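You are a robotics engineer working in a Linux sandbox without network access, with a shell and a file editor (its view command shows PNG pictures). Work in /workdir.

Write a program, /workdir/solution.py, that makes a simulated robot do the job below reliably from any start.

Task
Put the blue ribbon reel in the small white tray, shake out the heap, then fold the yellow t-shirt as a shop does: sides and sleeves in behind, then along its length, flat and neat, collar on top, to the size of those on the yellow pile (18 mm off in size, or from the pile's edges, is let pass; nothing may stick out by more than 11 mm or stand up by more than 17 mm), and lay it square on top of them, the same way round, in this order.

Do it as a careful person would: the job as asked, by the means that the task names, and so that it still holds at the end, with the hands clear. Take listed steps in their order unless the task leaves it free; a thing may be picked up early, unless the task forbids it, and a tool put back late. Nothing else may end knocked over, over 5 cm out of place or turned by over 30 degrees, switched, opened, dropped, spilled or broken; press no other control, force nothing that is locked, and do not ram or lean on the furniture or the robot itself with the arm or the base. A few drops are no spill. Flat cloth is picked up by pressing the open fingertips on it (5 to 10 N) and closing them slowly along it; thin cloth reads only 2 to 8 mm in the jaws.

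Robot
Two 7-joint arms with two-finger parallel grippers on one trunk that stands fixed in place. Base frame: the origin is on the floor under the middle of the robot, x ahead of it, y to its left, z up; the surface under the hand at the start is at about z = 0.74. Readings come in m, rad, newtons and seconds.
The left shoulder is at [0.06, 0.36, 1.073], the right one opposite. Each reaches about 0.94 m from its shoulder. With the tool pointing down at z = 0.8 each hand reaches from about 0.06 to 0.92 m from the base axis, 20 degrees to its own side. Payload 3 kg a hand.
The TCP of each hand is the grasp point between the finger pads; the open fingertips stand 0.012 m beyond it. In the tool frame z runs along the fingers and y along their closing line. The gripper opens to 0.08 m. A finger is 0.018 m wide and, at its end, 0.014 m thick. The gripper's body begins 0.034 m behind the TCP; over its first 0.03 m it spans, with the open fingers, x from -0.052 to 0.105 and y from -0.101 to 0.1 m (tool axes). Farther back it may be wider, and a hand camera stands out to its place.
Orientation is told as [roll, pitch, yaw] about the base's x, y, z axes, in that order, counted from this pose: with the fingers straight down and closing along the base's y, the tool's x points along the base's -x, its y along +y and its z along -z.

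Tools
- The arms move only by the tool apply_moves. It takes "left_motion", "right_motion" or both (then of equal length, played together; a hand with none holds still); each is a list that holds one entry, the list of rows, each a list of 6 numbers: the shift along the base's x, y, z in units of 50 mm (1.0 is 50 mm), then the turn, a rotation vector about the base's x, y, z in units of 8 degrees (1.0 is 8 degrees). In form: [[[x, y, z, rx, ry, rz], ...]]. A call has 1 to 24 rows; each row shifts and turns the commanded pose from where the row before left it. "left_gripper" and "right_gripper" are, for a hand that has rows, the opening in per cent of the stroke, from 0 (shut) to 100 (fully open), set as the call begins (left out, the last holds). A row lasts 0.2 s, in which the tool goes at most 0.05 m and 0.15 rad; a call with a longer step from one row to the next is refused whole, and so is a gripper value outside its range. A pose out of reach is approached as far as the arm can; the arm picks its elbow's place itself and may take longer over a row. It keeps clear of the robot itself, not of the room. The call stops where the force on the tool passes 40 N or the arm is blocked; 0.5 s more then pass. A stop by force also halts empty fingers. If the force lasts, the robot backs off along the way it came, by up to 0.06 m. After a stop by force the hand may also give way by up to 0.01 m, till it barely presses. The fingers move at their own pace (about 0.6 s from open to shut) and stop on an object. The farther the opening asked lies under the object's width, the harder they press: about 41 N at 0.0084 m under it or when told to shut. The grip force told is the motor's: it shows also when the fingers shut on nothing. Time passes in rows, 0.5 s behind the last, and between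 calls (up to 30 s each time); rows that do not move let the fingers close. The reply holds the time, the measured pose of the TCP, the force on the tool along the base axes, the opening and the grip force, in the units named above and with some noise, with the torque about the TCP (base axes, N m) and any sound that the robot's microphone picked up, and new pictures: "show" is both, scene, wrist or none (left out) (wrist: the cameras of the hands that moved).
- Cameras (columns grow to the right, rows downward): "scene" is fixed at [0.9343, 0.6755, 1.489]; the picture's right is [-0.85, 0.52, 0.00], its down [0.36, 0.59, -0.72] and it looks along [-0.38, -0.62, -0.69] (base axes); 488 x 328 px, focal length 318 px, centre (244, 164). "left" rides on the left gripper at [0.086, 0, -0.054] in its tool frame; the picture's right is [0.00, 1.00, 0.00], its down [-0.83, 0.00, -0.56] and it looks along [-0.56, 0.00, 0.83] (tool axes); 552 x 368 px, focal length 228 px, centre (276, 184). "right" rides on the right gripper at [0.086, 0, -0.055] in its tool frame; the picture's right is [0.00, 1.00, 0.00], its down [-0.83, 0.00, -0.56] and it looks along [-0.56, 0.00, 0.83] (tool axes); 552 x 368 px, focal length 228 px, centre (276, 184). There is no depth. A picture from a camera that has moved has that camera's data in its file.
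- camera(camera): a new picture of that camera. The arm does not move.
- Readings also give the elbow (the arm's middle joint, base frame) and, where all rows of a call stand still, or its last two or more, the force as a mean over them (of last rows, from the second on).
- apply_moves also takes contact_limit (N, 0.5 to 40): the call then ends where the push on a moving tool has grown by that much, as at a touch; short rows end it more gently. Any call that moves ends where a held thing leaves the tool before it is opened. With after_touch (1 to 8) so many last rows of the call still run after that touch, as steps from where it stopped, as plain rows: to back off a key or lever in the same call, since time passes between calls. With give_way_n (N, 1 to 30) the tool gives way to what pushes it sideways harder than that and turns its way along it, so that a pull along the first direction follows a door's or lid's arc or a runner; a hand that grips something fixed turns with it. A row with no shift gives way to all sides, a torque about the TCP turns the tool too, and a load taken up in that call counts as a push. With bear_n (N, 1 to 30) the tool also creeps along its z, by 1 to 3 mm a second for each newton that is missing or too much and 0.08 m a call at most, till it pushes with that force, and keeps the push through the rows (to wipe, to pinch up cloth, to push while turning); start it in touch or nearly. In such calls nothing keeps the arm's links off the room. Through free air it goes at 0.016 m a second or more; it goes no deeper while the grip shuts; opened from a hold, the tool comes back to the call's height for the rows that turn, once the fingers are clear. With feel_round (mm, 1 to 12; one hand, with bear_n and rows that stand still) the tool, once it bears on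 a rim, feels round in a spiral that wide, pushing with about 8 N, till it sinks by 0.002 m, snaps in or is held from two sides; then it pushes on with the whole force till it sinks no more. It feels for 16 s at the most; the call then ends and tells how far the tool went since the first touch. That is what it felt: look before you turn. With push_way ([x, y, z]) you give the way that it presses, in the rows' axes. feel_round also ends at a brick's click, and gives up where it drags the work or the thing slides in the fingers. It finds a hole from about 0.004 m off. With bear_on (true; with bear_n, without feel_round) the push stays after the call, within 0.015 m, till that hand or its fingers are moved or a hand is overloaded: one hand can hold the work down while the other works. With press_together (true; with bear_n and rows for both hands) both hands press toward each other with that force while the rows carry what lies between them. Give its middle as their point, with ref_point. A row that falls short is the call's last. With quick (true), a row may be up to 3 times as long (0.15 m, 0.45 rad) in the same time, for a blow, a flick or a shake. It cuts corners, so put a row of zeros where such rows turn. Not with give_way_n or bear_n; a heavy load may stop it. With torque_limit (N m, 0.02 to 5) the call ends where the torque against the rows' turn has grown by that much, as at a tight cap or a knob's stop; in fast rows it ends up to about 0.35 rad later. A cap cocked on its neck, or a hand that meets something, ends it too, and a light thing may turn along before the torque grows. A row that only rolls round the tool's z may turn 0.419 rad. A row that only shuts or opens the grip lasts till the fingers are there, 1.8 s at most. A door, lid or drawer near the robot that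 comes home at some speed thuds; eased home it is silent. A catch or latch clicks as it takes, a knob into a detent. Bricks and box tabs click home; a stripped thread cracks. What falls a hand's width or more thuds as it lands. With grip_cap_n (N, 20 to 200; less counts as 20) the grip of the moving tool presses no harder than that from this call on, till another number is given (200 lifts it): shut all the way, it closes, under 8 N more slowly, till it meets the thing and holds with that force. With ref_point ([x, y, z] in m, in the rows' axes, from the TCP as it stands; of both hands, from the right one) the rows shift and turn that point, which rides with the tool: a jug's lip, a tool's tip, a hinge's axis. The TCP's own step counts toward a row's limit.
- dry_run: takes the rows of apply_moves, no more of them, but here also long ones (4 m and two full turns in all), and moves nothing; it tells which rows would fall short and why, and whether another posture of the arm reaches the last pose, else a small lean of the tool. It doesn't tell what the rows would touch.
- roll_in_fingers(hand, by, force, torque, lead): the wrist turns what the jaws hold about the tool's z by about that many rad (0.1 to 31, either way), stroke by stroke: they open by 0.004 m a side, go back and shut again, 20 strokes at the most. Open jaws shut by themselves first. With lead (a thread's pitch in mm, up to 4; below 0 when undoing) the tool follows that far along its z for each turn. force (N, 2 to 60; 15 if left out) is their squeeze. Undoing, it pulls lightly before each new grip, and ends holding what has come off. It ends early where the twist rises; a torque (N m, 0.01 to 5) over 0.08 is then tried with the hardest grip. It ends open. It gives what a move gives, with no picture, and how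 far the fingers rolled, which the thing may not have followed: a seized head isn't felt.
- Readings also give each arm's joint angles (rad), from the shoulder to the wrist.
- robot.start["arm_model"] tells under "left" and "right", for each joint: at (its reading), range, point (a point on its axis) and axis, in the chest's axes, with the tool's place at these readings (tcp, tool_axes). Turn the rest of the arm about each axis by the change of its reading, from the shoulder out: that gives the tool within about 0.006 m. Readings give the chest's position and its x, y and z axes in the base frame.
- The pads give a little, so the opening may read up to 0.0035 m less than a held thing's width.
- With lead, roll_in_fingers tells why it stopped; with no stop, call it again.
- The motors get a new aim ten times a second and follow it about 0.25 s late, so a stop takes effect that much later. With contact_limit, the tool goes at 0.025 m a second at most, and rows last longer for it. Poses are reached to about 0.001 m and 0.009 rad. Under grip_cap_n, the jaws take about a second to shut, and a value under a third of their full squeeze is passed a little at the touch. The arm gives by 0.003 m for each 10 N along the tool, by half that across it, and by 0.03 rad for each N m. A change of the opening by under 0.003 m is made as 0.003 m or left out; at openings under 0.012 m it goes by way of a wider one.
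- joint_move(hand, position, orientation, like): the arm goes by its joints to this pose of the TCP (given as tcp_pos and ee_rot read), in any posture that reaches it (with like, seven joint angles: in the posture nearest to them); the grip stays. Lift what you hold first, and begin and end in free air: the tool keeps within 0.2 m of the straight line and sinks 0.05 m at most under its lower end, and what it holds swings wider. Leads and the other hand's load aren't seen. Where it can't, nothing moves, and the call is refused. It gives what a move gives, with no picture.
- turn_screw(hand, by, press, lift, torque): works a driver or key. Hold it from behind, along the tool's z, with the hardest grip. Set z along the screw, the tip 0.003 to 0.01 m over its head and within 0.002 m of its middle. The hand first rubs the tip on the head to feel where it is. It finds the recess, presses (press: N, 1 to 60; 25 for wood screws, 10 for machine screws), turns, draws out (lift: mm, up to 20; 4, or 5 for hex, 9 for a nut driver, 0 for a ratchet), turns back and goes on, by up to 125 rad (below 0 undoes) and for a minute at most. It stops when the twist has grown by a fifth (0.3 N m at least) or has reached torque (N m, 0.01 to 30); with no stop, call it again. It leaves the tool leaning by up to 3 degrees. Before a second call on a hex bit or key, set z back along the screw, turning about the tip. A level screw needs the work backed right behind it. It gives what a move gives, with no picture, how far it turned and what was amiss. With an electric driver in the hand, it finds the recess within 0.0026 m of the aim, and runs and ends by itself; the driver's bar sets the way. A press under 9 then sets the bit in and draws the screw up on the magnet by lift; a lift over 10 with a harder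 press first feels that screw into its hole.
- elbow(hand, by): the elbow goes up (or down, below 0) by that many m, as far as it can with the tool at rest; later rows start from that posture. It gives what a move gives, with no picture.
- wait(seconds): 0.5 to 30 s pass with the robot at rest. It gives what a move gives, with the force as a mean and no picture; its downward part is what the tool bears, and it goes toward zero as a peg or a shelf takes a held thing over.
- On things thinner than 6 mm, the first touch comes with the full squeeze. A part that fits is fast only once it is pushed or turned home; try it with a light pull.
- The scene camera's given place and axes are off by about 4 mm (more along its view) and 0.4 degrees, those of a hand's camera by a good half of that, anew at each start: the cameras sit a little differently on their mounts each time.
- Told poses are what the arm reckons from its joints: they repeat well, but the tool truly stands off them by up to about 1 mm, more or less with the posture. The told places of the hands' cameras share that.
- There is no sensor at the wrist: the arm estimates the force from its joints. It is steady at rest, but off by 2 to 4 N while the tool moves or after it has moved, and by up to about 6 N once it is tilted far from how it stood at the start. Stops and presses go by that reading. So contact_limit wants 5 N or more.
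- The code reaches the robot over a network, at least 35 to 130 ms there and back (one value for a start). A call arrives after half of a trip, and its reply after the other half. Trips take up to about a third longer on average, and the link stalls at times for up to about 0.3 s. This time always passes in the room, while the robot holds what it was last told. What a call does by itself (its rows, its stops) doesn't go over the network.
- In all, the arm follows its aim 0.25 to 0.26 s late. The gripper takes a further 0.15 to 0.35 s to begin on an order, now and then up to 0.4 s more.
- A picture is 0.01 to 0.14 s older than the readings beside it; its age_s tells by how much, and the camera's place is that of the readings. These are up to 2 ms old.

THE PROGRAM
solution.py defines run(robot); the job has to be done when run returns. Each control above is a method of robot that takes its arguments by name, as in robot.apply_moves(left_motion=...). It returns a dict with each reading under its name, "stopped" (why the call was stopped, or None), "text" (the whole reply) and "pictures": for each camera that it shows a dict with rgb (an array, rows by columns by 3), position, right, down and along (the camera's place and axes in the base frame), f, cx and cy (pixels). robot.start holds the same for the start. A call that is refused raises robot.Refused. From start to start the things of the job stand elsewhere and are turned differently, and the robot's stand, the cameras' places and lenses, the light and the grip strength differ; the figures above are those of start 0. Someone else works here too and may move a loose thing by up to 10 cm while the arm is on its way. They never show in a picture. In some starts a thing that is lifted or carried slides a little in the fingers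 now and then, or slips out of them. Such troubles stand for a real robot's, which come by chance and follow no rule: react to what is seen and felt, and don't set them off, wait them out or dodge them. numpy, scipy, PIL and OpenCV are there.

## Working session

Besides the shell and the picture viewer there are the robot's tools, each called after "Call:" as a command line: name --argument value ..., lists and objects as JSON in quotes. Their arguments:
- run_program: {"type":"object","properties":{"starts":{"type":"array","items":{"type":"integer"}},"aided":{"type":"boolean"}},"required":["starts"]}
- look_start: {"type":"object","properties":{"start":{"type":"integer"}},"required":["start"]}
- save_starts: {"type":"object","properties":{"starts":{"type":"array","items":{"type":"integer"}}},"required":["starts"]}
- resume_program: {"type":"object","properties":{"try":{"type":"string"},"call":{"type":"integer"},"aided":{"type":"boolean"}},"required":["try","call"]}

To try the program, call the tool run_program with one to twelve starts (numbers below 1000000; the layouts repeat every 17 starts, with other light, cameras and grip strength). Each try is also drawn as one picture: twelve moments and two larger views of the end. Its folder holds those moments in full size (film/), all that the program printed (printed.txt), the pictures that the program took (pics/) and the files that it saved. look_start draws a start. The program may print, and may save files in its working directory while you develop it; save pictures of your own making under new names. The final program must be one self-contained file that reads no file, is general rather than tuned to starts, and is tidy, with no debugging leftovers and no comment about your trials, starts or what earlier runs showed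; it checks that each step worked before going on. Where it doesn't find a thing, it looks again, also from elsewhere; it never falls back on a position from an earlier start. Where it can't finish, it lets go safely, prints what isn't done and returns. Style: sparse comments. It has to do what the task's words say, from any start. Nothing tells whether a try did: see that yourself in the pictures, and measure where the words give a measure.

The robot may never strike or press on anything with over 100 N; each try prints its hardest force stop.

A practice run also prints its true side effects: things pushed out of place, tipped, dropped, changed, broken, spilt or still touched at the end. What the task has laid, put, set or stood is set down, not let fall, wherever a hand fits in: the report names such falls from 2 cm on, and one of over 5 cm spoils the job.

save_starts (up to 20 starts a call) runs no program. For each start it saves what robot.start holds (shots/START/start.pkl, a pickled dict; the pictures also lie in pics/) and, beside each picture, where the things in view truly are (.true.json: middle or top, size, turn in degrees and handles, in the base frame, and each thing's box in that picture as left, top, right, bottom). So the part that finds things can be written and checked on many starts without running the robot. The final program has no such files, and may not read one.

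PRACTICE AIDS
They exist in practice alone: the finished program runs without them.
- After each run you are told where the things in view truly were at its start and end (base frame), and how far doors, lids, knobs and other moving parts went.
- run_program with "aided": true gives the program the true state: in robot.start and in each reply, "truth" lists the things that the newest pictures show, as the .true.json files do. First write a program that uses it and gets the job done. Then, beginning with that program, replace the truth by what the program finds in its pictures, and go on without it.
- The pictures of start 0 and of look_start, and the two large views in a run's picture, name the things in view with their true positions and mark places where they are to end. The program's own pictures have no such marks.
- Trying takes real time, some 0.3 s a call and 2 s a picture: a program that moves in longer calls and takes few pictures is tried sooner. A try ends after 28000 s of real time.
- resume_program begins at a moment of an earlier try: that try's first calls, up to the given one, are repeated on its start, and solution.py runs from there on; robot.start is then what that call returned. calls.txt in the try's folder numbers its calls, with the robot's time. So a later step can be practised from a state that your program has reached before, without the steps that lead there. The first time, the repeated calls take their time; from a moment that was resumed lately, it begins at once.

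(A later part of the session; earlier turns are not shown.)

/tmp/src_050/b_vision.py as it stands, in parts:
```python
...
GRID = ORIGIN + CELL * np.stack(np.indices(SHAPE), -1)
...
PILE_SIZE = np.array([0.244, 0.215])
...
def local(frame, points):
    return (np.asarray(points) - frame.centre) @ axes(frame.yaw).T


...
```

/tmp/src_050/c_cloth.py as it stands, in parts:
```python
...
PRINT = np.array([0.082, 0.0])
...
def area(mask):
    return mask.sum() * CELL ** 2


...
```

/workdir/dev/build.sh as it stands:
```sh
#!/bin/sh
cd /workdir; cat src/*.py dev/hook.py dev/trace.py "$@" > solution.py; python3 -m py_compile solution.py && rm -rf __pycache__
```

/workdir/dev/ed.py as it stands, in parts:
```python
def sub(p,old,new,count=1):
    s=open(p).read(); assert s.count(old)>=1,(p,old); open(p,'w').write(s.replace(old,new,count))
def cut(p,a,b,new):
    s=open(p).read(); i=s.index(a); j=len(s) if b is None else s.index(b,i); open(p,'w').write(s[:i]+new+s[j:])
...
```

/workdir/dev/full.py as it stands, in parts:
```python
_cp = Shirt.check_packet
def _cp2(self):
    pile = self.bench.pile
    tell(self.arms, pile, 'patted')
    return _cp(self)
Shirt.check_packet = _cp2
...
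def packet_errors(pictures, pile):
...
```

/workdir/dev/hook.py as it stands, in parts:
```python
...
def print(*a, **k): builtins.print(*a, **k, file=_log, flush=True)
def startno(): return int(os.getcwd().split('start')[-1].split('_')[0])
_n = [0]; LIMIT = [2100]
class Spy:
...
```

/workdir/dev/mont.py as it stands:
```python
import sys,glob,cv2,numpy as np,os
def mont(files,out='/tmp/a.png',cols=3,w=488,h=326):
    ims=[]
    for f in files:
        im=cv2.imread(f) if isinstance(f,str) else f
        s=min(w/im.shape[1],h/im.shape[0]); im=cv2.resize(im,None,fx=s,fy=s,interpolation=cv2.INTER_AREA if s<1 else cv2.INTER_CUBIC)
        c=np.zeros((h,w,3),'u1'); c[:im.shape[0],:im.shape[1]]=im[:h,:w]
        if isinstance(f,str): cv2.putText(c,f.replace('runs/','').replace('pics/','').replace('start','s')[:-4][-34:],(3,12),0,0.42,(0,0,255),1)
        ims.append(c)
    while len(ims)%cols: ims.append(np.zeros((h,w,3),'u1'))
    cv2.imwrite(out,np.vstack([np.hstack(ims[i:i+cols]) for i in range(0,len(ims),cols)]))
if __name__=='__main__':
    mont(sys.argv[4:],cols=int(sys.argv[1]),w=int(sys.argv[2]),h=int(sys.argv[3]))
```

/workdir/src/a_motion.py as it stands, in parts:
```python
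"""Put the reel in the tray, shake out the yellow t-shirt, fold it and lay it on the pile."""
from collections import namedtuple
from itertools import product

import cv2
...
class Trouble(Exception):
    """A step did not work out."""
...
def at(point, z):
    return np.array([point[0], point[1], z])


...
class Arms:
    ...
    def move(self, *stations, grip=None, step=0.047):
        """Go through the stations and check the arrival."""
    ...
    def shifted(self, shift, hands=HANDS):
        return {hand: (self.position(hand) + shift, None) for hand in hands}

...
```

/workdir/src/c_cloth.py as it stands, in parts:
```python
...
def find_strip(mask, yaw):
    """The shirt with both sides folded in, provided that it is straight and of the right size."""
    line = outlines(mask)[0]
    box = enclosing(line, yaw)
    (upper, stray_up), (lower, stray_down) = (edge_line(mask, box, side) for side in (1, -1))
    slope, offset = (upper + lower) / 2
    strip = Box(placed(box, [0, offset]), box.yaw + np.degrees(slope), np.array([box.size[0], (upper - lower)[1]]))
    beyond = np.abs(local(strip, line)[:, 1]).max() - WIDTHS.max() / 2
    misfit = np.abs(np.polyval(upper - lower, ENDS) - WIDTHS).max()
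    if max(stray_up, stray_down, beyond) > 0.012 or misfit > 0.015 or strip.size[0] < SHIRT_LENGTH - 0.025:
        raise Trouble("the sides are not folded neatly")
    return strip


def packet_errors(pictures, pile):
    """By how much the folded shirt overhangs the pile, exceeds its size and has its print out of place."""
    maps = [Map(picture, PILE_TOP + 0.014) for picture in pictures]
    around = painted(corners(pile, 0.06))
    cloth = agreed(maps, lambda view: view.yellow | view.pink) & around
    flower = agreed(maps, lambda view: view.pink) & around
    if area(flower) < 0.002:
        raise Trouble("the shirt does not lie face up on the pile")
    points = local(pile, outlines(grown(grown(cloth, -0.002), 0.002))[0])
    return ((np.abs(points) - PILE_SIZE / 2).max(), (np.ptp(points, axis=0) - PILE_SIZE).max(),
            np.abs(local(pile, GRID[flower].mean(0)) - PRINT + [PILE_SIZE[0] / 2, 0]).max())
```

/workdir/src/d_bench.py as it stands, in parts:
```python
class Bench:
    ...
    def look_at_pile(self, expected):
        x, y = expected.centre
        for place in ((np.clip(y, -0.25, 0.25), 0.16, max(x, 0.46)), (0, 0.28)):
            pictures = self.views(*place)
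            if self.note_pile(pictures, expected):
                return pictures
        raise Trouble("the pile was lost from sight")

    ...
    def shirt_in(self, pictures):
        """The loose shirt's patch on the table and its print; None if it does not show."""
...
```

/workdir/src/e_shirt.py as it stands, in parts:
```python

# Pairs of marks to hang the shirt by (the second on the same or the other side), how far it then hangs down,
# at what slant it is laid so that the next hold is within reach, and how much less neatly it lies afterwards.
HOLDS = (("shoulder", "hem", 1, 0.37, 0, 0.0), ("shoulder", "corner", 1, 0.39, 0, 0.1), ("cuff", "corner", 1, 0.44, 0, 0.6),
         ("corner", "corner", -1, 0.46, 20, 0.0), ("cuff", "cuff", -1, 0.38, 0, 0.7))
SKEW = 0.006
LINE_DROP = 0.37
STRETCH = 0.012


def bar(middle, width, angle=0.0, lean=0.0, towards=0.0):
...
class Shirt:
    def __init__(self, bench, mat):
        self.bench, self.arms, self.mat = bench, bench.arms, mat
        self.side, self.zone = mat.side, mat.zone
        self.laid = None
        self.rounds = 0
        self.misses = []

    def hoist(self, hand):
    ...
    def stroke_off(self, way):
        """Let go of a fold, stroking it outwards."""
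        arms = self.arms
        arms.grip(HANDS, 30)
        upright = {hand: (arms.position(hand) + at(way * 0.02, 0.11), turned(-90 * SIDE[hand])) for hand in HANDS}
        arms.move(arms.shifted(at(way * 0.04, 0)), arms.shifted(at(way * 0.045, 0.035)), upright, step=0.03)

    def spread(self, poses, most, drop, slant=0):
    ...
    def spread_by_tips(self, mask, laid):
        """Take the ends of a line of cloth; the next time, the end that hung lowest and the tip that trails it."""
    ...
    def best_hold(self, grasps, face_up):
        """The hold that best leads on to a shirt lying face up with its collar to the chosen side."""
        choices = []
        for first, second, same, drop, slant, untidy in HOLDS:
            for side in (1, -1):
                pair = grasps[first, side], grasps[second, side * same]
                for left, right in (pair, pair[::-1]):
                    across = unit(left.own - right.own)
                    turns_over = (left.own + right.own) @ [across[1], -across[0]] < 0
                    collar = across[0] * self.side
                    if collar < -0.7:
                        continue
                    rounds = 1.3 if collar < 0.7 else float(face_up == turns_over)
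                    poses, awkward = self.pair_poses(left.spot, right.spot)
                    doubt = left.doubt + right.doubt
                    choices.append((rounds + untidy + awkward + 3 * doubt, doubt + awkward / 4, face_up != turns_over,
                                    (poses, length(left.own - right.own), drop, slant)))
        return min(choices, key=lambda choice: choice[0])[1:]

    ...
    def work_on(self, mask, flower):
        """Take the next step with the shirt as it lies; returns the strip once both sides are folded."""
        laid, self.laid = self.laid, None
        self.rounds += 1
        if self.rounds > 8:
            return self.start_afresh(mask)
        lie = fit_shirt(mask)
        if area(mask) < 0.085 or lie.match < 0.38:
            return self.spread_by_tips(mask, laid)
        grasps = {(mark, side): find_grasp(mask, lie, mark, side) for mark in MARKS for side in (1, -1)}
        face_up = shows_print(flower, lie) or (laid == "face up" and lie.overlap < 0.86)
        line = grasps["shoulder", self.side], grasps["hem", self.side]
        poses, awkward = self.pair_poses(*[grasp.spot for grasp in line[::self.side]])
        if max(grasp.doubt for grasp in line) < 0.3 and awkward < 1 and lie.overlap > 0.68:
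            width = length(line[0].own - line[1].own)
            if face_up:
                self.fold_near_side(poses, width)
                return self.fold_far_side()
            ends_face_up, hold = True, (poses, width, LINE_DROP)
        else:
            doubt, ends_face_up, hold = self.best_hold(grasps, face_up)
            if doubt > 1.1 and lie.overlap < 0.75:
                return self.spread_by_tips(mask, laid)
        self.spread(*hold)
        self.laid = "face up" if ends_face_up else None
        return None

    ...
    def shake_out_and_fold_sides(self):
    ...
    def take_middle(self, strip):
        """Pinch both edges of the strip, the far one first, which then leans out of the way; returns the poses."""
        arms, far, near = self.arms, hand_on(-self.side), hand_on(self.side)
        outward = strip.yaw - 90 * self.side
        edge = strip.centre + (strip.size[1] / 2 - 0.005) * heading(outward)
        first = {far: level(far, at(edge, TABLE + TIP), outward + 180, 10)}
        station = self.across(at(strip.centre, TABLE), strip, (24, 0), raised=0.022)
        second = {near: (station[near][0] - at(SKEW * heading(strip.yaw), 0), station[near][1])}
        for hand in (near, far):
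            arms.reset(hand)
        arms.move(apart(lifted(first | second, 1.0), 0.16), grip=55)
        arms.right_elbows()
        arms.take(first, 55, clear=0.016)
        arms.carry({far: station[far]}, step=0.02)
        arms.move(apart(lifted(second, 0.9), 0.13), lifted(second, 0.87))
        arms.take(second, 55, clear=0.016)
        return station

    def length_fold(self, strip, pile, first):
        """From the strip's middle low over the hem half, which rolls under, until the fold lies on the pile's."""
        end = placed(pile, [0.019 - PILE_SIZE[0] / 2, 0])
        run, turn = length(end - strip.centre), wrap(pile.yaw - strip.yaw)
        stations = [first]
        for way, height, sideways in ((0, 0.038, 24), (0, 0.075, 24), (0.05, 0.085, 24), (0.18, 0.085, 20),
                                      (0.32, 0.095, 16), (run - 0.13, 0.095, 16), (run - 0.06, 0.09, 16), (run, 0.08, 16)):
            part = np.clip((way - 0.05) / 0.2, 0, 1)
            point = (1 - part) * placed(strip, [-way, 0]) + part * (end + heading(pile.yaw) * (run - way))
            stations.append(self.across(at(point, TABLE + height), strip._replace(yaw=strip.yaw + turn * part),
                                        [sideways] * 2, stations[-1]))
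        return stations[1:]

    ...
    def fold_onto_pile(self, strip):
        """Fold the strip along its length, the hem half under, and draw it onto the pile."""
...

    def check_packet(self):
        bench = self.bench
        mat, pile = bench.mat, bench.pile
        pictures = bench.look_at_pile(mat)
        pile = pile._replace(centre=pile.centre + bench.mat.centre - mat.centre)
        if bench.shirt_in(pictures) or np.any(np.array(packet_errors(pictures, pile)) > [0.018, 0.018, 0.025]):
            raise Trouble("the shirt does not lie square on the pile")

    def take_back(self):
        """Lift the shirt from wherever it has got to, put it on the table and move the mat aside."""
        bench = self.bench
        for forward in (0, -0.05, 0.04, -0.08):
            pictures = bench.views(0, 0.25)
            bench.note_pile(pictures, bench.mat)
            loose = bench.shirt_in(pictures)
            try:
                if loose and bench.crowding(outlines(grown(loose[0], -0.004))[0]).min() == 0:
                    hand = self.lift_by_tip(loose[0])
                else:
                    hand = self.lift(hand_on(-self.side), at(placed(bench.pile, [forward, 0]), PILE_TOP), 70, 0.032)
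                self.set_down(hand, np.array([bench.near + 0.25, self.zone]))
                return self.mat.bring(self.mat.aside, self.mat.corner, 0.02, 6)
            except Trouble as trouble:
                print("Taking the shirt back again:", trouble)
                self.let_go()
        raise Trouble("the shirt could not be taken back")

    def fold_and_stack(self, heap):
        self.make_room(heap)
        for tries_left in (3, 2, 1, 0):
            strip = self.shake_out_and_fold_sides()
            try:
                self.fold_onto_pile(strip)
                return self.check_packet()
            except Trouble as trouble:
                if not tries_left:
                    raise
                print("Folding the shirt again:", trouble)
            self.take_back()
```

```bash
cd /workdir; grep -h "^T patted\|^EXTENT\|^= packet_errors" runs/04[5-9]*/log.txt runs/05*/log.txt | cut -c1-200; ls runs | tail -30; cat runs/051_start57/printed.txt | tail; ls runs/051_start57 | head -80
```

```text
T patted own (  98   50  56) ( 107  -51  59) (  35  -19  56) (  22  -56  63) neck ( 111    2  56) corners (-122  -89  62) (-117  103  65) ( 107 -104  50) (  93  113  52) top 0.818 real 967
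= packet_errors (0.010,0.010,0.006)
T patted own (  99   54  57) ( 104  -53  59) (  32  -19  56) (  22  -56  63) neck ( 109    1  55) corners (-122  -88  63) (-120  100  55) ( 104 -105  48) (  93  115  60) top 0.818 real 485
= packet_errors (0.005,0.008,0.007)
T patted own (  88   59  56) (  92  -58  59) (  35  -30  56) (  21  -57  64) neck ( 114   -1  50) corners (-120  -93  63) (-124  104  62) (  88 -119  58) (  95  112  59) top 0.818 real 244
= packet_errors (0.012,0.021,0.009)
T patted own (  97   39  55) ( 107  -52  58) (  49  -14  56) (  41  -55  64) neck ( 126    6  41) corners (-108  -98  60) (-105  102  54) ( 120 -105  63) ( 117  105  63) top 0.817 real 192
= packet_errors (0.011,0.004,0.017)
T patted own ( 100   25  62) (  91  -76  58) (  33   43  62) (  39  -47  58) neck ( 117   21  57) corners (-122  -95  58) (-116  109  64) (  85 -116  54) ( 106  113  53) top 0.82 real 1167
= packet_errors (0.010,0.016,0.022)
T patted own ( 101   56  52) (  99  -66  58) (  36   46  64) (  45  -38  57) neck ( 118   21  48) corners (-116  -95  53) (-121  101  68) ( 112  -91  72) ( 102  122  53) top 0.818 real 2330
= packet_errors (0.014,0.011,0.019)
T patted own (  93   43  57) (  88  -60  58) (  43   45  63) (  35  -28  55) neck ( 118   12  48) corners (-120 -104  62) (-120  106  58) ( 115  -94  70) ( 104  115  56) top 0.816 real 1033
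= packet_errors (0.017,0.015,0.015)
T patted own (  94   72  62) (  91  -64  66) (  21   52  70) (  33  -22  60) neck ( 102   16  57) corners (-112 -100  67) (-116  105  63) ( 102  -95  56) (  97  106  62) top 0.821 real 1162
EXTENT [-123. -101.] [115. 112.] print [-34.   3.]
= packet_errors (0.004,-0.002,0.006)
T patted own (  85   50  57) (  84  -27  59) (  46   44  60) (  34  -38  60) neck ( 118    5  51) corners (-125  -93  61) (-124  103  68) ( 116  -98  66) ( 101  113  58) top 0.818 real 1430
EXTENT [-134. -107.] [121. 110.] print [-33.  -3.]
= packet_errors (0.012,0.011,0.007)
T patted own ( 106   40  56) ( 100  -57  59) (  44   51  59) (  33  -40  60) neck ( 119   20  48) corners (-112 -100  59) (-123   96  62) ( 112  -98  63) ( 106  120  66) top 0.818 real 1587
EXTENT [-122. -112.] [130. 124.] print [-27.  13.]
= packet_errors (0.016,0.021,0.013)
T patted own (  79   74  62) (  84  -52  62) (  41   48  61) (  43  -40  55) neck ( 119   11  48) corners (-119  -99  53) (-122  101  63) ( 115 -101  61) ( 110   99  70) top 0.818 real 1121
EXTENT [-126. -108.] [116. 114.] print [-23.   5.]
= packet_errors (0.007,0.008,0.017)
T patted own (  98   36  55) (  95  -81  56) (  42   36  58) (  30  -51  60) neck ( 117    8  45) corners (-113 -101  66) (-122  101  68) ( 103 -106  66) ( 105  106  64) top 0.816 real 1244
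EXTENT [-129. -111.] [119. 107.] print [-41.   9.]
= packet_errors (0.007,0.004,0.009)
038_start1
039_start1
040_start29
040_start32
041_start29
042_start29
043_start29
044_start29
045_start29
046_start29
047_start29
048_start29
049_start34
049_start36
049_start40
049_start44
050_start0
050_start1
050_start10
050_start15
050_start2
050_start3
050_start8
050_start9
051_start47
051_start52
051_start53
051_start54
051_start57
051_start60
calls.txt
film
film.png
log.txt
pics
printed.txt
solution.py
state004.pkl
state024.pkl
state031.pkl
state040.pkl
state044.pkl
state057.pkl
state073.pkl
state087.pkl
state108.pkl
state119.pkl
state127.pkl
state160.pkl
state163.pkl
state171.pkl
v004_view.png
v024_view.png
v031_view.png
v040_view.png
v044_view.png
v057_view.png
v073_view.png
v087_view.png
v108_view.png
v119_view.png
v127_view.png
v160_view.png
v163_view.png
v171_view.png
```

View /workdir/runs/051_start57/film.png

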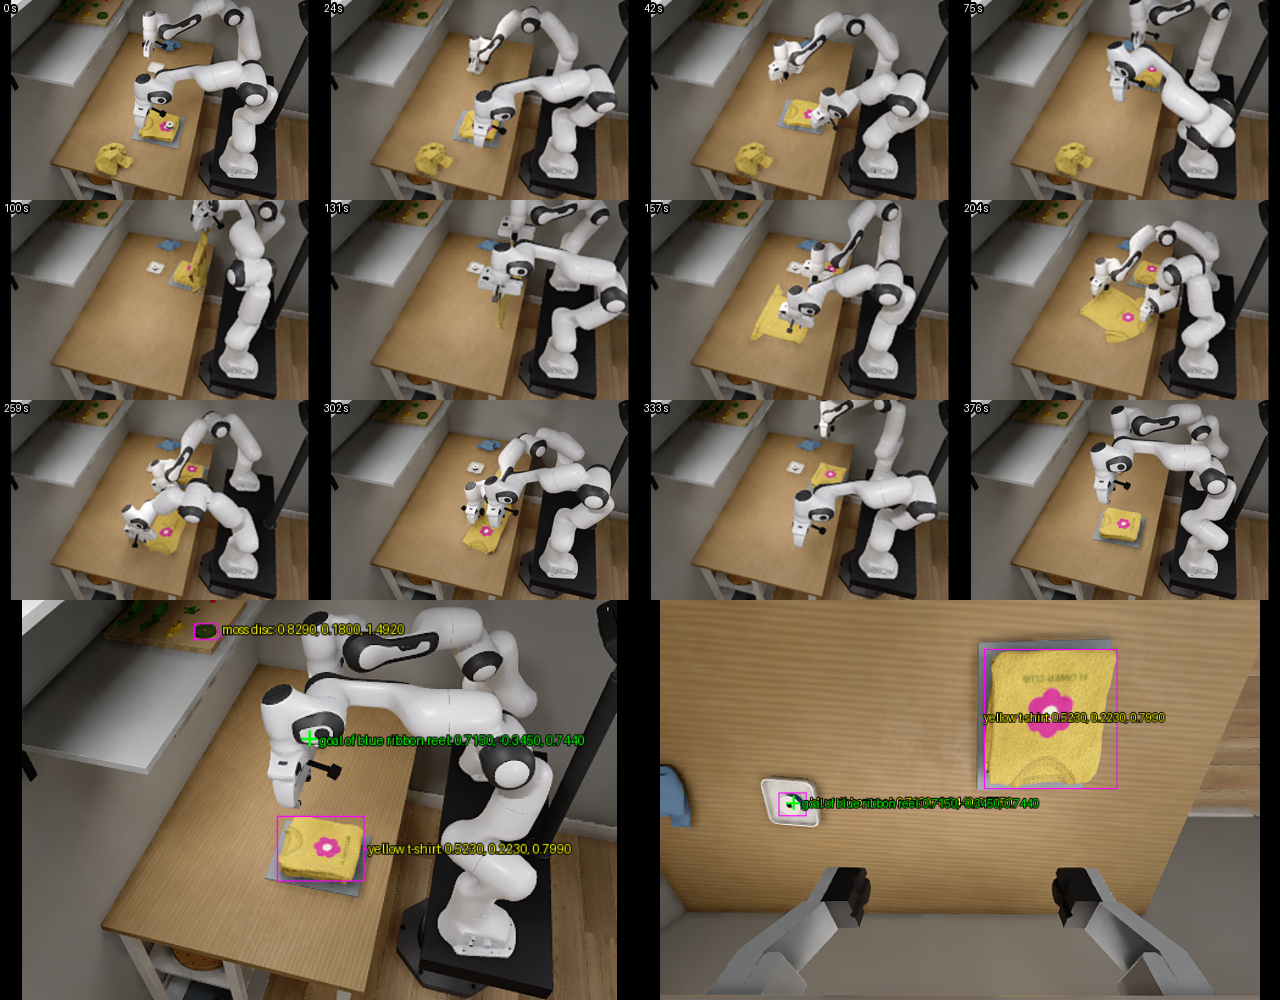

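```bash
cd /workdir; ls runs/051_start57/pics | tail -5; f=$(ls runs/051_start57/pics/*.true.json 2>/dev/null | tail -1); echo $f; cat $f | python3 -m json.tool --compact | cut -c1-2500; cat dev/pv2.py
```

```text
196_right.png
204_left.json
204_left.png
205_right.json
205_right.png

exec(open('/workdir/dev/off.py').read())
rows=[]
for run in sys.argv[1:]:
    L=open(f'/workdir/runs/{run}/log.txt').read().split('\n'); P=pairs(run)
    calls=[l.split() for l in open(f'/workdir/runs/{run}/calls.txt') if l[:1].isdigit()]
    ns=[]; last=0
    for l in L:
        if l.startswith('  #'): last=int(l.split()[0][1:])
        if l.startswith('= packet_errors'): ns.append((last,l[16:]))
    views=[int(os.path.basename(v)[1:4]) for v in sorted(glob.glob(f'/workdir/runs/{run}/v*_view.png'))]
    assert len(views)==len(P),(len(views),len(P))
    for n,txt in ns:
        ps=P[[i for i,v in enumerate(views) if v>n][0]][1]
        b=Bench(None); b.note_pile(ps)
        a=np.arange(0.16,-0.16,-0.001); U,V=np.meshgrid(a,a,indexing='ij'); Q=placed(b.mat,np.dstack([U,V]))
        import stereo as ST
        ims=[cv2.remap(p['rgb'],*ST.warp(p,Q[...,0],Q[...,1],0.805),cv2.INTER_LINEAR)[...,::-1].copy() for p in ps]
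        for im in ims:
            for m,c in ((0,(255,0,0)),(18,(0,0,255))): cv2.rectangle(im,(160-107-m,160-122-m),(160+107+m,160+122+m),c,1)
        im=np.hstack(ims).copy(); cv2.putText(im,run+' '+str(n)+' '+txt,(4,14),0,0.45,(255,255,255),1); rows.append(im)
if len(rows)>1 and len(rows)%2: rows.append(0*rows[0])
im=rows[0] if len(rows)==1 else np.vstack([np.hstack(rows[i:i+2]) for i in range(0,len(rows),2)])
cv2.imwrite('/tmp/a.png',cv2.resize(im,None,fx=1.15,fy=1.15))Expecting value: line 1 column 1 (char 0)
```

```bash
cd /workdir; cat dev/ed.py; cat dev/off.py; cat dev/pol.py
```

```text
def sub(p,old,new,count=1):
    s=open(p).read(); assert s.count(old)>=1,(p,old); open(p,'w').write(s.replace(old,new,count))
def cut(p,a,b,new):
    s=open(p).read(); i=s.index(a); j=len(s) if b is None else s.index(b,i); open(p,'w').write(s[:i]+new+s[j:])
A,B,C,D,S,F=['/workdir/src/'+n+'.py' for n in 'a_motion b_vision c_cloth d_bench e_shirt f_run'.split()]
import sys,json,pickle,time,glob,os,re; sys.path.insert(0,'/workdir/dev')
from util import loadpic
from mont import mont
exec(''.join(open(f).read() for f in sorted(glob.glob('/workdir/src/*.py'))))
def pairs(run):
    fs=sorted(glob.glob(f'/workdir/runs/{run}/pics/*.png')); out=[]
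    for a,b in zip(fs,fs[1:]):
        if a.endswith('left.png') and b.endswith('right.png') and '/000_' not in a:
            A,B=loadpic(a),loadpic(b)
            if A['position'][2]>1.2 and B['position'][2]>1.2: out.append((os.path.basename(a)[:3],[A,B]))
    return out
def fake(pictures):
    job=Job.__new__(Job); f=[x for x in map(find_pile,pictures) if x]
    job.mat,job.pile=min(f,key=lambda found: np.abs(found[0].size - MAT_SIZE).sum()) if f else (None,Box(np.array([0.5,0.9]),0,np.array([.2,.2])))
    return job
def draw(tag,pictures,marks=(),lines=(),z=TABLE+0.004,crop=(30,440,400,800)):
    maps=[Map(p,z) for p in pictures]; w=sum(m.seen[...,None]*1.0 for m in maps)
    im=np.ascontiguousarray((sum(m.rgb*m.seen[...,None] for m in maps)/np.maximum(w,1)).astype('u1'))
    for l,c in zip(lines,[(0,0,255),(255,0,0),(0,150,0),(0,0,0)]): cv2.polylines(im,[np.round(cells(l)).astype('i4')],True,c,1)
    for p in marks: cv2.circle(im,tuple(np.round(cells(p[:2])).astype(int).tolist()),4,(255,0,0),-1)
    im=im[crop[0]:crop[1],crop[2]:crop[3]][::-1,::-1].copy(); cv2.putText(im,tag,(4,14),0,0.45,(255,255,255),1)
    return im[...,::-1].copy()
exec(open('/workdir/dev/off.py').read())
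import ast
def cases(run):
    L=open(f'/workdir/runs/{run}/log.txt').read().split('\n'); P=pairs(run); out=[]
    T=None; k=-1; cams=[]
    calls=[l.split() for l in open(f'/workdir/runs/{run}/calls.txt') if l[0].isdigit()]
    views=sorted(glob.glob(f'/workdir/runs/{run}/v*_view.png'))
    ts=[]
    for i,l in enumerate(L):
        if l.startswith('TRUE') and 'yellow t-shirt' in l: T=ast.literal_eval(l[l.index('{'):l.rindex('}')+1]); 
        if l.startswith('> work_on'): ts.append((float(l.split('mask(')[1][:5]),T))
    S=pickle.load(open(sorted(glob.glob(f'/workdir/runs/{run}/state*.pkl'))[-1],'rb'))
    j=0
    for n,ps in P:
        b=Bench(None); B_=S['Bench']; b.near,b.left,b.tray=B_['near'],B_['left'],Box(*B_['tray'])
        if not b.note_pile(ps): b.pile=Box(np.array([0.5,0.9]),0,PILE_SIZE)
        f=b.shirt_in(ps)
        if f and j<len(ts) and abs(area(f[0])-ts[j][0])<0.0006:
            class M: side=S['Mat']['side']; zone=S['Mat']['zone']
            out.append((n,ps,b,M,f,ts[j][1])); j+=1
    return out
if __name__=='__main__':
  ims=[]
  for run in sys.argv[1:]:
    for n,ps,b,M,(mask,flower),T in cases(run):
        if area(mask)<0.075: continue
        sh=Shirt(b,M); lie=fit_shirt(mask)
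        grasps={(mark,side):find_grasp(mask,lie,mark,side) for mark in MARKS for side in (1,-1)}
        own=np.array(T['own_corners'])[:,:2] if T else np.zeros((4,2))
        d=lambda g,idx: int(1000*length(own[idx]-g.spot).min())
        print(run,n,'a %.3f m %.2f ov %.2f'%(area(mask),lie.match,lie.overlap),' '.join('%s%+d:%.2f%s'%(k[0][:3],k[1],g.doubt,'(%d)'%d(g,slice(0,2) if k[0]=='corner' else slice(2,4)) if k[0] in('corner','cuff') else '') for k,g in grasps.items()))
        im=draw(run[:3]+' '+n,ps,[g.spot for k,g in grasps.items() if k[0]=='corner'],[placed(lie,SHIRT)],crop=(100,440,350,800) )
        for i,p in enumerate(own): 
            c=cells(p); cv2.circle(im,(int(799-c[0]),int(439-c[1])),5,(255,0,0) if i<2 else (0,150,0),2)
        ims.append(cv2.resize(im,None,fx=0.7,fy=0.7))
  while len(ims)%5: ims.append(0*ims[0])
  cv2.imwrite('/tmp/a.png',np.vstack([np.hstack(ims[i:i+5]) for i in range(0,len(ims),5)]))
```

```bash
cd /workdir; timeout 500 python3 dev/pol.py 051_start53 051_start52 051_start54
```

```text
051_start53 090 a 0.108 m 0.51 ov 0.60 hem+1:0.97 hem-1:1.09 sho+1:0.01 sho-1:0.28 cor+1:0.42(18) cor-1:2.27(191) cuf+1:0.04(22) cuf-1:1.33(31)
051_start53 110 a 0.121 m 0.37 ov 0.69 hem+1:0.74 hem-1:0.77 sho+1:0.01 sho-1:0.60 cor+1:1.40(32) cor-1:0.55(35) cuf+1:0.05(22) cuf-1:1.80(120)
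051_start53 144 a 0.106 m 0.52 ov 0.58 hem+1:0.67 hem-1:1.09 sho+1:0.02 sho-1:0.15 cor+1:0.41(21) cor-1:2.35(200) cuf+1:0.04(22) cuf-1:1.20(34)
051_start53 162 a 0.117 m 0.37 ov 0.66 hem+1:1.09 hem-1:0.87 sho+1:0.00 sho-1:0.61 cor+1:1.64(34) cor-1:0.44(39) cuf+1:0.02(24) cuf-1:1.80(137)
051_start53 195 a 0.094 m 0.32 ov 0.46 hem+1:1.09 hem-1:1.09 sho+1:0.55 sho-1:0.42 cor+1:2.15(144) cor-1:2.52(349) cuf+1:0.28(100) cuf-1:0.68(31)
051_start53 214 a 0.119 m 0.38 ov 0.67 hem+1:1.09 hem-1:0.90 sho+1:0.20 sho-1:0.01 cor+1:1.76(134) cor-1:0.49(29) cuf+1:1.62(65) cuf-1:0.03(26)
051_start53 246 a 0.096 m 0.49 ov 0.52 hem+1:1.09 hem-1:1.09 sho+1:0.01 sho-1:0.00 cor+1:1.56(33) cor-1:2.77(368) cuf+1:0.06(21) cuf-1:0.48(25)
051_start53 263 a 0.127 m 0.62 ov 0.71 hem+1:0.01 hem-1:0.00 sho+1:1.09 sho-1:1.09 cor+1:0.04(28) cor-1:0.04(24) cuf+1:0.56(24) cuf-1:0.40(23)
051_start53 281 a 0.163 m 0.75 ov 0.93 hem+1:0.00 hem-1:0.04 sho+1:0.02 sho-1:0.14 cor+1:0.06(21) cor-1:0.09(19) cuf+1:0.21(13) cuf-1:0.59(23)
051_start52 084 a 0.101 m 0.48 ov 0.56 hem+1:0.71 hem-1:1.09 sho+1:0.01 sho-1:0.08 cor+1:0.45(27) cor-1:2.31(192) cuf+1:0.04(22) cuf-1:1.21(47)
051_start52 104 a 0.134 m 0.56 ov 0.74 hem+1:0.01 hem-1:0.78 sho+1:0.00 sho-1:0.62 cor+1:0.04(23) cor-1:0.96(26) cuf+1:0.23(23) cuf-1:1.90(141)
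051_start52 127 a 0.138 m 0.58 ov 0.75 hem+1:0.52 hem-1:0.00 sho+1:0.47 sho-1:0.00 cor+1:1.11(46) cor-1:0.04(26) cuf+1:1.90(135) cuf-1:0.23(19)
051_start52 149 a 0.140 m 0.56 ov 0.75 hem+1:0.01 hem-1:0.54 sho+1:0.03 sho-1:0.46 cor+1:0.05(22) cor-1:1.13(48) cuf+1:0.23(23) cuf-1:1.87(114)
051_start52 165 a 0.136 m 0.58 ov 0.74 hem+1:0.00 hem-1:0.57 sho+1:0.01 sho-1:0.58 cor+1:0.04(24) cor-1:1.19(44) cuf+1:0.24(26) cuf-1:1.93(153)
051_start54 124 a 0.111 m 0.53 ov 0.61 hem+1:0.68 hem-1:1.09 sho+1:0.02 sho-1:0.01 cor+1:0.44(24) cor-1:2.74(349) cuf+1:0.08(21) cuf-1:0.49(14)
051_start54 141 a 0.130 m 0.66 ov 0.72 hem+1:0.01 hem-1:0.00 sho+1:1.09 sho-1:1.09 cor+1:0.05(20) cor-1:0.01(24) cuf+1:0.54(20) cuf-1:0.38(20)
051_start54 158 a 0.173 m 0.88 ov 0.94 hem+1:0.11 hem-1:0.04 sho+1:0.02 sho-1:0.03 cor+1:0.20(22) cor-1:0.13(5) cuf+1:0.21(23) cuf-1:0.19(13)
051_start54 183 a 0.143 m 0.58 ov 0.78 hem+1:0.01 hem-1:0.49 sho+1:0.01 sho-1:0.58 cor+1:0.03(22) cor-1:1.00(17) cuf+1:0.20(21) cuf-1:1.82(135)
051_start54 199 a 0.158 m 0.68 ov 0.85 hem+1:0.00 hem-1:0.01 sho+1:0.49 sho-1:0.01 cor+1:0.01(20) cor-1:0.04(18) cuf+1:1.71(130) cuf-1:0.22(20)
```

View /tmp/a.png

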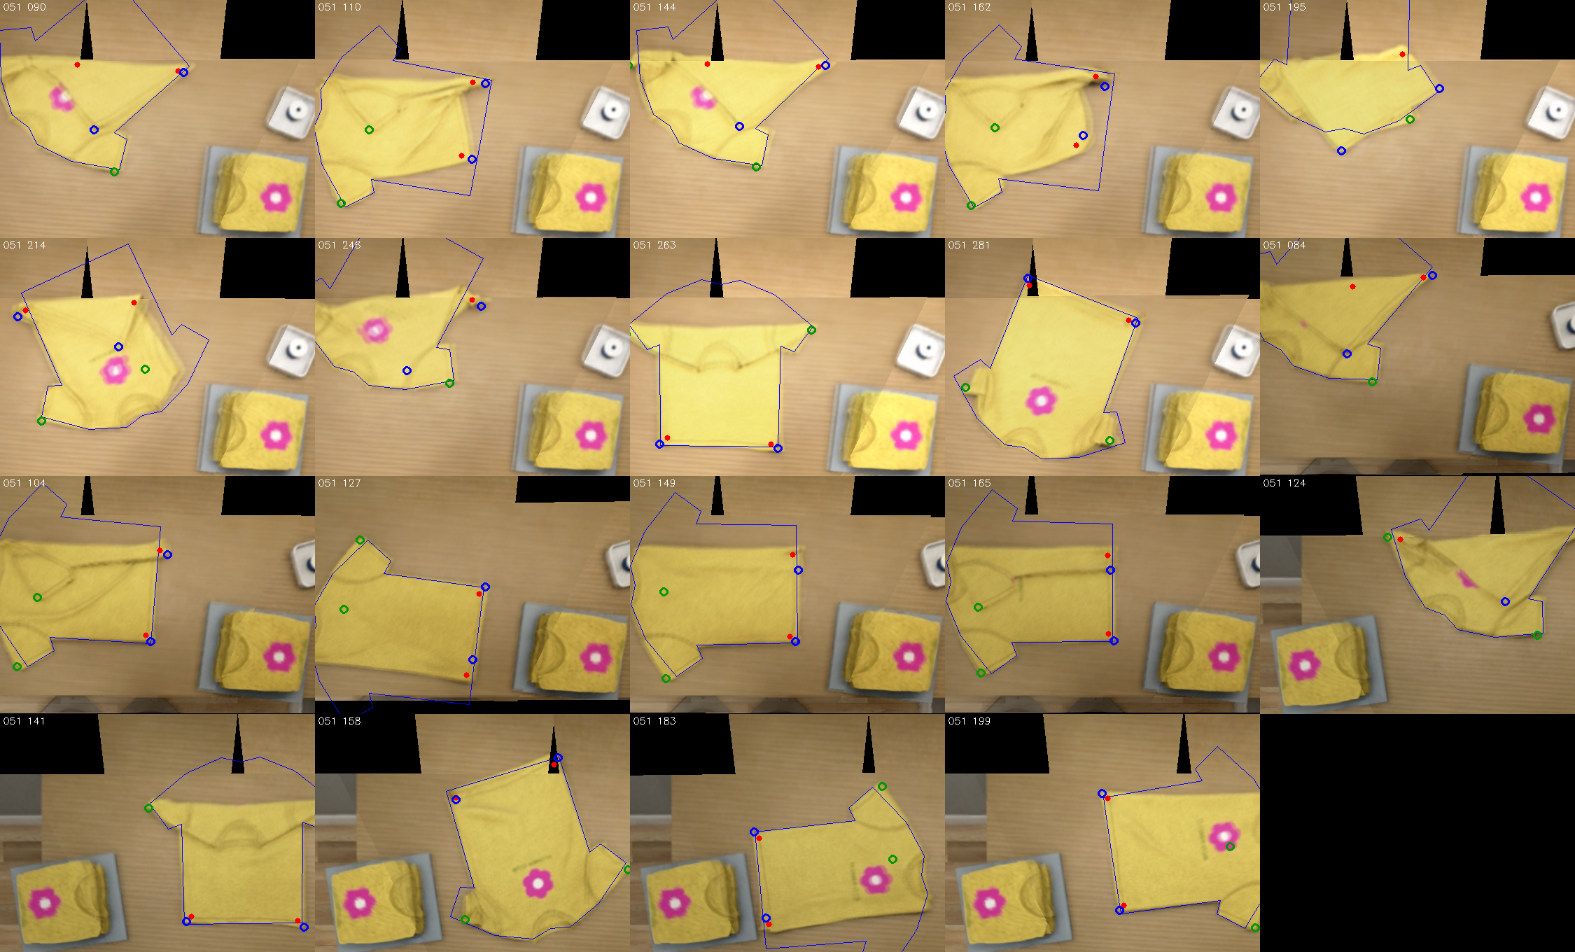

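```bash
cd /workdir; for r in runs/049* runs/050* runs/051* runs/040*; do echo -n "$r: "; grep -o "'lies_open': [0-9.]*\|^> fold_near_side\|^> fold_onto_pile\|^= fit_shirt.*" $r/log.txt | sed "s/'lies_open': //; s/> fold_near_side/NEAR/; s/> fold_onto_pile/PILE/; s/= fit_shirt.*ov/(/" | uniq | tr '\n' ' '; echo; done; grep -h "lies_open" shots/0/pics/*.true.json | head -3 | cut -c1-900
```

```text
runs/049_start34: 0.17 (0.229) 0.39 (0.390) 0.7 (0.723) 0.88 (0.899) 0.79 (0.809) 0.71 (0.727) NEAR 0.73 (0.963) 0.52 PILE 0.52 0.3 0.23 (0.228) 0.35 (0.324) 0.56 (0.579) 0.82 (0.851) NEAR 0.37 (0.366) 0.35 (0.352) 0.56 (0.550) 0.74 (0.751) NEAR 0.74 (0.949) 0.53 PILE 0.53 0.3 0.29 0.17 (0.168) 0.41 (0.397) 0.52 (0.530) 0.8 (0.842) 
runs/049_start36: 0.17 (0.188) 0.39 (0.382) 0.67 (0.703) 0.88 (0.924) NEAR 0.24 (0.237) 0.37 (0.356) 0.55 (0.566) 0.38 (0.380) 0.44 (0.432) 0.59 (0.584) 0.72 (0.748) 0.87 (0.919) NEAR 0.26 (0.268) 0.37 (0.359) 0.52 (0.530) 0.76 (0.778) 0.71 (0.739) 0.72 (0.728) 0.7 (0.728) 0.71 (0.731) 0.68 (0.727) 0.69 0.38 (0.372) 0.58 (0.573) 0.73 (0.738) 0.72 (0.734) NEAR 0.27 
runs/049_start40: 0.17 (0.188) 0.39 (0.376) 0.69 (0.699) 0.84 (0.879) 0.68 (0.694) 0.73 (0.741) NEAR 0.76 (0.956) 0.53 PILE 0.53 0.29 0.17 (0.156) 0.36 (0.343) 0.49 (0.518) 0.7 (0.692) 0.27 (0.250) 0.49 (0.461) 0.57 (0.522) 0.42 (0.399) 0.33 (0.318) 0.6 (0.570) 0.7 (0.699) 0.66 (0.622) 0.49 (0.487) 0.66 (0.657) 0.37 (0.333) 0.38 (0.336) 0.37 (0.341) 
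runs/049_start44: 0.17 (0.224) 0.37 (0.362) 0.63 (0.602) 0.73 (0.763) 0.78 (0.796) NEAR 0.76 (0.953) 0.54 PILE 0.54 0.31 
runs/050_start0: 
runs/050_start1: 
runs/050_start10: 
runs/050_start15: 
runs/050_start2: 
runs/050_start3: 
runs/050_start8: 
runs/050_start9: 
runs/051_start47: 0.17 (0.206) 0.34 (0.331) 0.68 (0.679) 0.9 (0.913) NEAR 0.69 (0.919) 0.49 PILE 0.49 0.27 
runs/051_start52: 0.17 (0.231) 0.43 (0.408) 0.56 (0.556) 0.74 (0.738) NEAR 0.76 (0.950) 0.76 (0.744) 0.77 (0.754) 0.75 (0.743) NEAR 0.78 (0.942) 0.54 PILE 0.54 0.3 
runs/051_start53: 0.17 (0.173) 0.4 (0.342) 0.6 (0.599) 0.69 (0.688) 0.44 (0.402) 0.59 (0.584) 0.66 (0.665) 0.31 (0.277) 0.53 (0.464) 0.67 (0.667) 0.38 (0.337) 0.55 (0.522) 0.71 (0.710) 0.92 (0.925) NEAR 0.75 (0.965) 0.52 PILE 0.52 
runs/051_start54: 0.17 0.15 (0.150) 0.36 (0.372) 0.4 (0.352) 0.6 (0.606) 0.69 (0.720) 0.94 (0.938) NEAR 0.77 (0.777) 0.85 (0.850) NEAR 0.77 (0.940) 0.53 PILE 0.3 0.21 (0.197) 0.4 (0.408) 0.41 (0.398) 0.36 (0.352) 
runs/051_start57: 0.17 (0.211) 0.36 (0.355) 0.69 (0.706) 0.87 (0.877) NEAR 0.73 (0.958) 0.52 PILE 0.52 0.3 
runs/051_start60: 0.17 (0.152) 0.32 (0.306) 0.65 (0.663) 0.88 (0.906) 0.67 (0.699) NEAR 0.76 (0.948) 0.51 PILE 0.51 0.29 
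runs/040_start29: 0.17 0.31 0.68 (0.676) 0.9 (0.928) 0.73 (0.756) NEAR 0.75 (0.965) 0.53 PILE 0.53 0.29 0.15 0.21 0.32 0.5 (0.513) 0.5 (0.514) 0.48 (0.440) 0.71 (0.715) 0.49 (0.486) 0.45 0.44 0.47 0.3 0.52 (0.523) 0.52 (0.524) 0.55 (0.560) 0.42 0.36 
runs/040_start32: 0.17 0.15 0.39 0.48 (0.492) 0.94 (0.949) 0.71 (0.728) NEAR 0.75 (0.955) 0.53 PILE 0.53 0.29 
{"time_s": 0.0, "things": [{"name": "blue ribbon reel", "centre": [0.455, 0.069, 0.8], "size": [0.05, 0.05, 0.022], "yaw": -93.0, "tilt": 0, "foot_top_z": [0.789, 0.811], "box": [15, 30, 76, 78]}, {"name": "small white tray", "top": [0.671, -0.472, 0.744], "size": [0.11, 0.11], "yaw": -53.0}, {"name": "yellow t-shirt", "centre": [0.749, 0.419, 0.775], "corners": [[0.626, 0.41, 0.745], [0.712, 0.307, 0.743], [0.836, 0.456, 0.8], [0.756, 0.516, 0.772]], "top_z": 0.843, "own_corners": [[0.81, 0.44, 0.741], [0.756, 0.396, 0.741], [0.645, 0.437, 0.742], [0.727, 0.46, 0.741]], "lies_open": 0.17, "neck": [0.734, 0.441, 0.817], "box": [254, 156, 356, 258]}, {"name": "folded yellow t-shirt", "centre": [0.521, 0.065, 0.779], "size": [0.215, 0.244, 0.021], "yaw": -93.0, "tilt": 0, "foot_top_z": [0.769, 0.789], "box": [0, 1, 167, 172]}, {"name": "folded yellow t-shirt", "centre": [0.527, 0.064, 0.75
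{"time_s": 0.0, "things": [{"name": "blue ribbon reel", "centre": [0.455, 0.069, 0.8], "size": [0.05, 0.05, 0.022], "yaw": -93.0, "tilt": 0, "foot_top_z": [0.789, 0.811], "box": [482, 0, 552, 43]}, {"name": "small white tray", "top": [0.671, -0.472, 0.744], "size": [0.11, 0.11], "yaw": -53.0}, {"name": "yellow t-shirt", "centre": [0.749, 0.419, 0.775], "corners": [[0.626, 0.41, 0.745], [0.712, 0.307, 0.743], [0.836, 0.456, 0.8], [0.756, 0.516, 0.772]], "top_z": 0.843, "own_corners": [[0.81, 0.44, 0.741], [0.756, 0.396, 0.741], [0.645, 0.437, 0.742], [0.727, 0.46, 0.741]], "lies_open": 0.17, "neck": [0.734, 0.441, 0.817], "box": [523, 170, 552, 238]}, {"name": "folded yellow t-shirt", "centre": [0.521, 0.065, 0.779], "size": [0.215, 0.244, 0.021], "yaw": -93.0, "tilt": 0, "foot_top_z": [0.769, 0.789], "box": [373, 0, 552, 157]}, {"name": "folded yellow t-shirt", "centre": [0.527, 0.064, 0
{"time_s": 0.0, "things": [{"name": "blue ribbon reel", "centre": [0.455, 0.069, 0.8], "size": [0.05, 0.05, 0.022], "yaw": -93.0, "tilt": 0, "foot_top_z": [0.789, 0.811], "box": [264, 146, 280, 161]}, {"name": "small white tray", "top": [0.671, -0.472, 0.744], "size": [0.11, 0.11], "yaw": -53.0}, {"name": "yellow t-shirt", "centre": [0.749, 0.419, 0.775], "corners": [[0.626, 0.41, 0.745], [0.712, 0.307, 0.743], [0.836, 0.456, 0.8], [0.756, 0.516, 0.772]], "top_z": 0.843, "own_corners": [[0.81, 0.44, 0.741], [0.756, 0.396, 0.741], [0.645, 0.437, 0.742], [0.727, 0.46, 0.741]], "lies_open": 0.17, "neck": [0.734, 0.441, 0.817], "box": [219, 252, 300, 328]}, {"name": "folded yellow t-shirt", "centre": [0.521, 0.065, 0.779], "size": [0.215, 0.244, 0.021], "yaw": -93.0, "tilt": 0, "foot_top_z": [0.769, 0.789], "box": [213, 137, 297, 198]}, {"name": "folded yellow t-shirt", "centre": [0.527, 0.0
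```

```bash
cd /workdir; python3 - <<'E'
import glob,re,collections
res=collections.defaultdict(list)
for f in sorted(glob.glob('runs/0[345]*/log.txt')):
    last=None
    for l in open(f):
        if l.startswith('> spread {'):
            m=re.search(r'\} ([\d.]+) ([\d.]+)',l); last=(m.group(1),m.group(2))
        elif l.startswith('Shaking') or l.startswith('> fold_near'): 
            if last: res[last].append('X')
            last=None
        elif l.startswith('= fit_shirt') and last:
            res[last].append(re.search(r'ov([\d.]+)',l).group(1)[:4]); last=None
for k,v in sorted(res.items()): print(k,' '.join(v))
E
```

```text
('0.311', '0.460') 0.90 0.92 0.90 0.88 0.92 0.89 0.92 0.91 0.87 0.91 0.92 0.93 0.87 0.90
('0.343', '0.440') 0.71 0.94 0.85
('0.420', '0.370') 0.71 0.75 0.75 0.76 0.74 0.74 0.73 0.72 0.71 0.70 0.69 0.79 0.75 0.77 0.75 0.78 0.76
('0.423', '0.370') 0.72 0.75 0.38 0.73 0.72 0.72 0.73 0.72 0.37 0.73 0.69 0.74 0.62 0.48 0.79 0.75 0.74 0.69
('0.424', '0.370') 0.48 0.72
('0.429', '0.390') 0.70 0.78 0.81
('0.432', '0.390') 0.80 0.77 0.73 0.39 0.69 0.65 0.76 0.73 0.68 0.66 0.85
('0.433', '0.390') 0.75
('0.490', '0.380') 0.74 0.71 0.72
('0.620', '0.440') 0.70 0.69 0.60 0.72 0.60 0.67 0.51 X 0.44 X 0.52 X 0.56 0.49 0.72 0.57 0.55 0.53 0.84 0.70 0.56 0.58 0.53 0.57 0.69 0.51 0.69 0.52 0.57 X 0.60 0.67 0.55 0.59 0.58 0.46 0.66 0.52 0.60 X 0.70 0.66
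```

```bash
cd /workdir; cp -r src /tmp/src_051; python3 - <<'E'
exec(open('/workdir/dev/ed.py').read())
sub(A,"from collections import namedtuple\n","from collections import namedtuple\nfrom contextlib import suppress\n")
cut(S,"# Pairs of marks","LINE_DROP",'''# Pairs of marks to hang the shirt by (the second on the same or the other side), how far it then hangs down,
# at what slant it is laid so that the next hold is within reach, and how much less neatly it lies afterwards.
OPENING_HOLDS = (("corner", "corner", -1, 0.46, 20, 0.0), ("cuff", "corner", 1, 0.44, 0, 0.6), ("cuff", "cuff", -1, 0.38, 0, 0.7))
TURNING_HOLDS = (("shoulder", "hem", 1, 0.37, 0, 0.0), ("shoulder", "corner", 1, 0.39, 0, 0.1))
# The first pinch in the strip's middle draws it askew; the second makes up for that, by the side of the collar.
SKEW = {1: 0.0055, -1: 0.0025}
''')
sub(S,"at(SKEW * heading","at(SKEW[self.side] * heading")
sub(S,"        self.laid = None\n        self.rounds = 0\n","        self.laid = None\n        self.opened = False\n        self.rounds = 0\n")
sub(S,"untidy in HOLDS:","untidy in OPENING_HOLDS + TURNING_HOLDS * self.opened:")
sub(S,'''        if area(mask) < 0.085 or lie.match < 0.38:
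            return self.spread_by_tips(mask, laid)
''','''        if area(mask) < 0.085 or (lie.match < 0.38 and lie.overlap < 0.65):
            return self.spread_by_tips(mask, laid)
        self.opened = bool(self.opened or lie.overlap > (0.84 if self.rounds < 6 else 0.72))
''')
sub(S,"        if max(grasp.doubt for grasp in line) < 0.3 and awkward < 1 and lie.overlap > 0.68:","        if self.opened and max(grasp.doubt for grasp in line) < 0.3 and awkward < 1 and lie.overlap > 0.68:")
sub(S,'''        arms.move(arms.shifted(at(way * 0.04, 0)), arms.shifted(at(way * 0.045, 0.035)), upright, step=0.03)
''','''        with suppress(Trouble):
            arms.move(arms.shifted(at(way * 0.04, 0)), arms.shifted(at(way * 0.045, 0.035)), upright, step=0.03)
''')
sub(S,"[0.019 - PILE_SIZE[0] / 2, 0]","[0.021 - PILE_SIZE[0] / 2, 0]")
cut(S,"    def check_packet","    def take_back",'''    def check_packet(self, slack):
        bench = self.bench
        mat, pile = bench.mat, bench.pile
        pictures = bench.look_at_pile(mat)
        pile = pile._replace(centre=pile.centre + bench.mat.centre - mat.centre)
        if bench.shirt_in(pictures) or np.any(packet_errors(pictures, pile) > PACKET_LIMITS + slack):
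            raise Trouble("the shirt does not lie square on the pile")

''')
cut(S,"        for tries_left in (3, 2, 1, 0):",None,'''        for tries in range(5):
            strip = self.shake_out_and_fold_sides()
            try:
                self.fold_onto_pile(strip)
                return self.check_packet(0.0015 * tries)
            except Trouble as trouble:
                if tries == 4:
                    raise
                print("Folding the shirt again:", trouble)
            self.take_back()
''')
sub(S,"STRETCH = 0.012\n","STRETCH = 0.012\nPACKET_LIMITS = np.array([0.014, 0.016, 0.012, 0.025])\n")
sub(C,'"""By how much the folded shirt overhangs the pile, exceeds its size and has its print out of place."""','"""By how much the folded shirt overhangs the pile, is longer and wider, and has its print out of place."""')
sub(C,'''    return ((np.abs(points) - PILE_SIZE / 2).max(), (np.ptp(points, axis=0) - PILE_SIZE).max(),
            np.abs(local(pile, GRID[flower].mean(0)) - PRINT + [PILE_SIZE[0] / 2, 0]).max())''','''    return np.r_[(np.abs(points) - PILE_SIZE / 2).max(), np.ptp(points, axis=0) - PILE_SIZE,
                 np.abs(local(pile, GRID[flower].mean(0)) - PRINT + [PILE_SIZE[0] / 2, 0]).max()]''')
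sub(C,"SHIRT_LENGTH - 0.025","SHIRT_LENGTH - 0.014")
E
sed -i 's/def _cp2(self):/def _cp2(self, slack):/; s/return _cp(self)/return _cp(self, slack)/' dev/full.py; sed -i 's/LIMIT = \[2100\]/LIMIT = [3000]/' dev/hook.py
grep -h "= find_strip" runs/04[0-9]*/log.txt runs/05*/log.txt | cut -c1-80; sh dev/build.sh dev/x41.py dev/full.py
```

```text
= find_strip Box([0.585, -0.134],-84.0,[0.49, 0.195])
= find_strip Box([0.516, -0.215],-84.8,[0.491, 0.2])
= find_strip Box([0.578, -0.135],-82.2,[0.492, 0.195])
= find_strip Box([0.486, 0.141],83.4,[0.493, 0.201])
= find_strip Box([0.493, 0.142],82.6,[0.497, 0.2])
= find_strip Box([0.487, 0.14],82.9,[0.49, 0.198])
= find_strip Box([0.53, 0.142],82.3,[0.491, 0.203])
= find_strip Box([0.483, 0.175],83.7,[0.46, 0.197])
= find_strip Box([0.519, 0.176],82.0,[0.494, 0.199])
= find_strip Box([0.488, 0.175],82.4,[0.486, 0.197])
= find_strip Box([0.486, -0.212],-84.2,[0.496, 0.201])
= find_strip Box([0.474, 0.159],83.9,[0.483, 0.196])
= find_strip Box([0.479, -0.107],-84.2,[0.484, 0.197])
```

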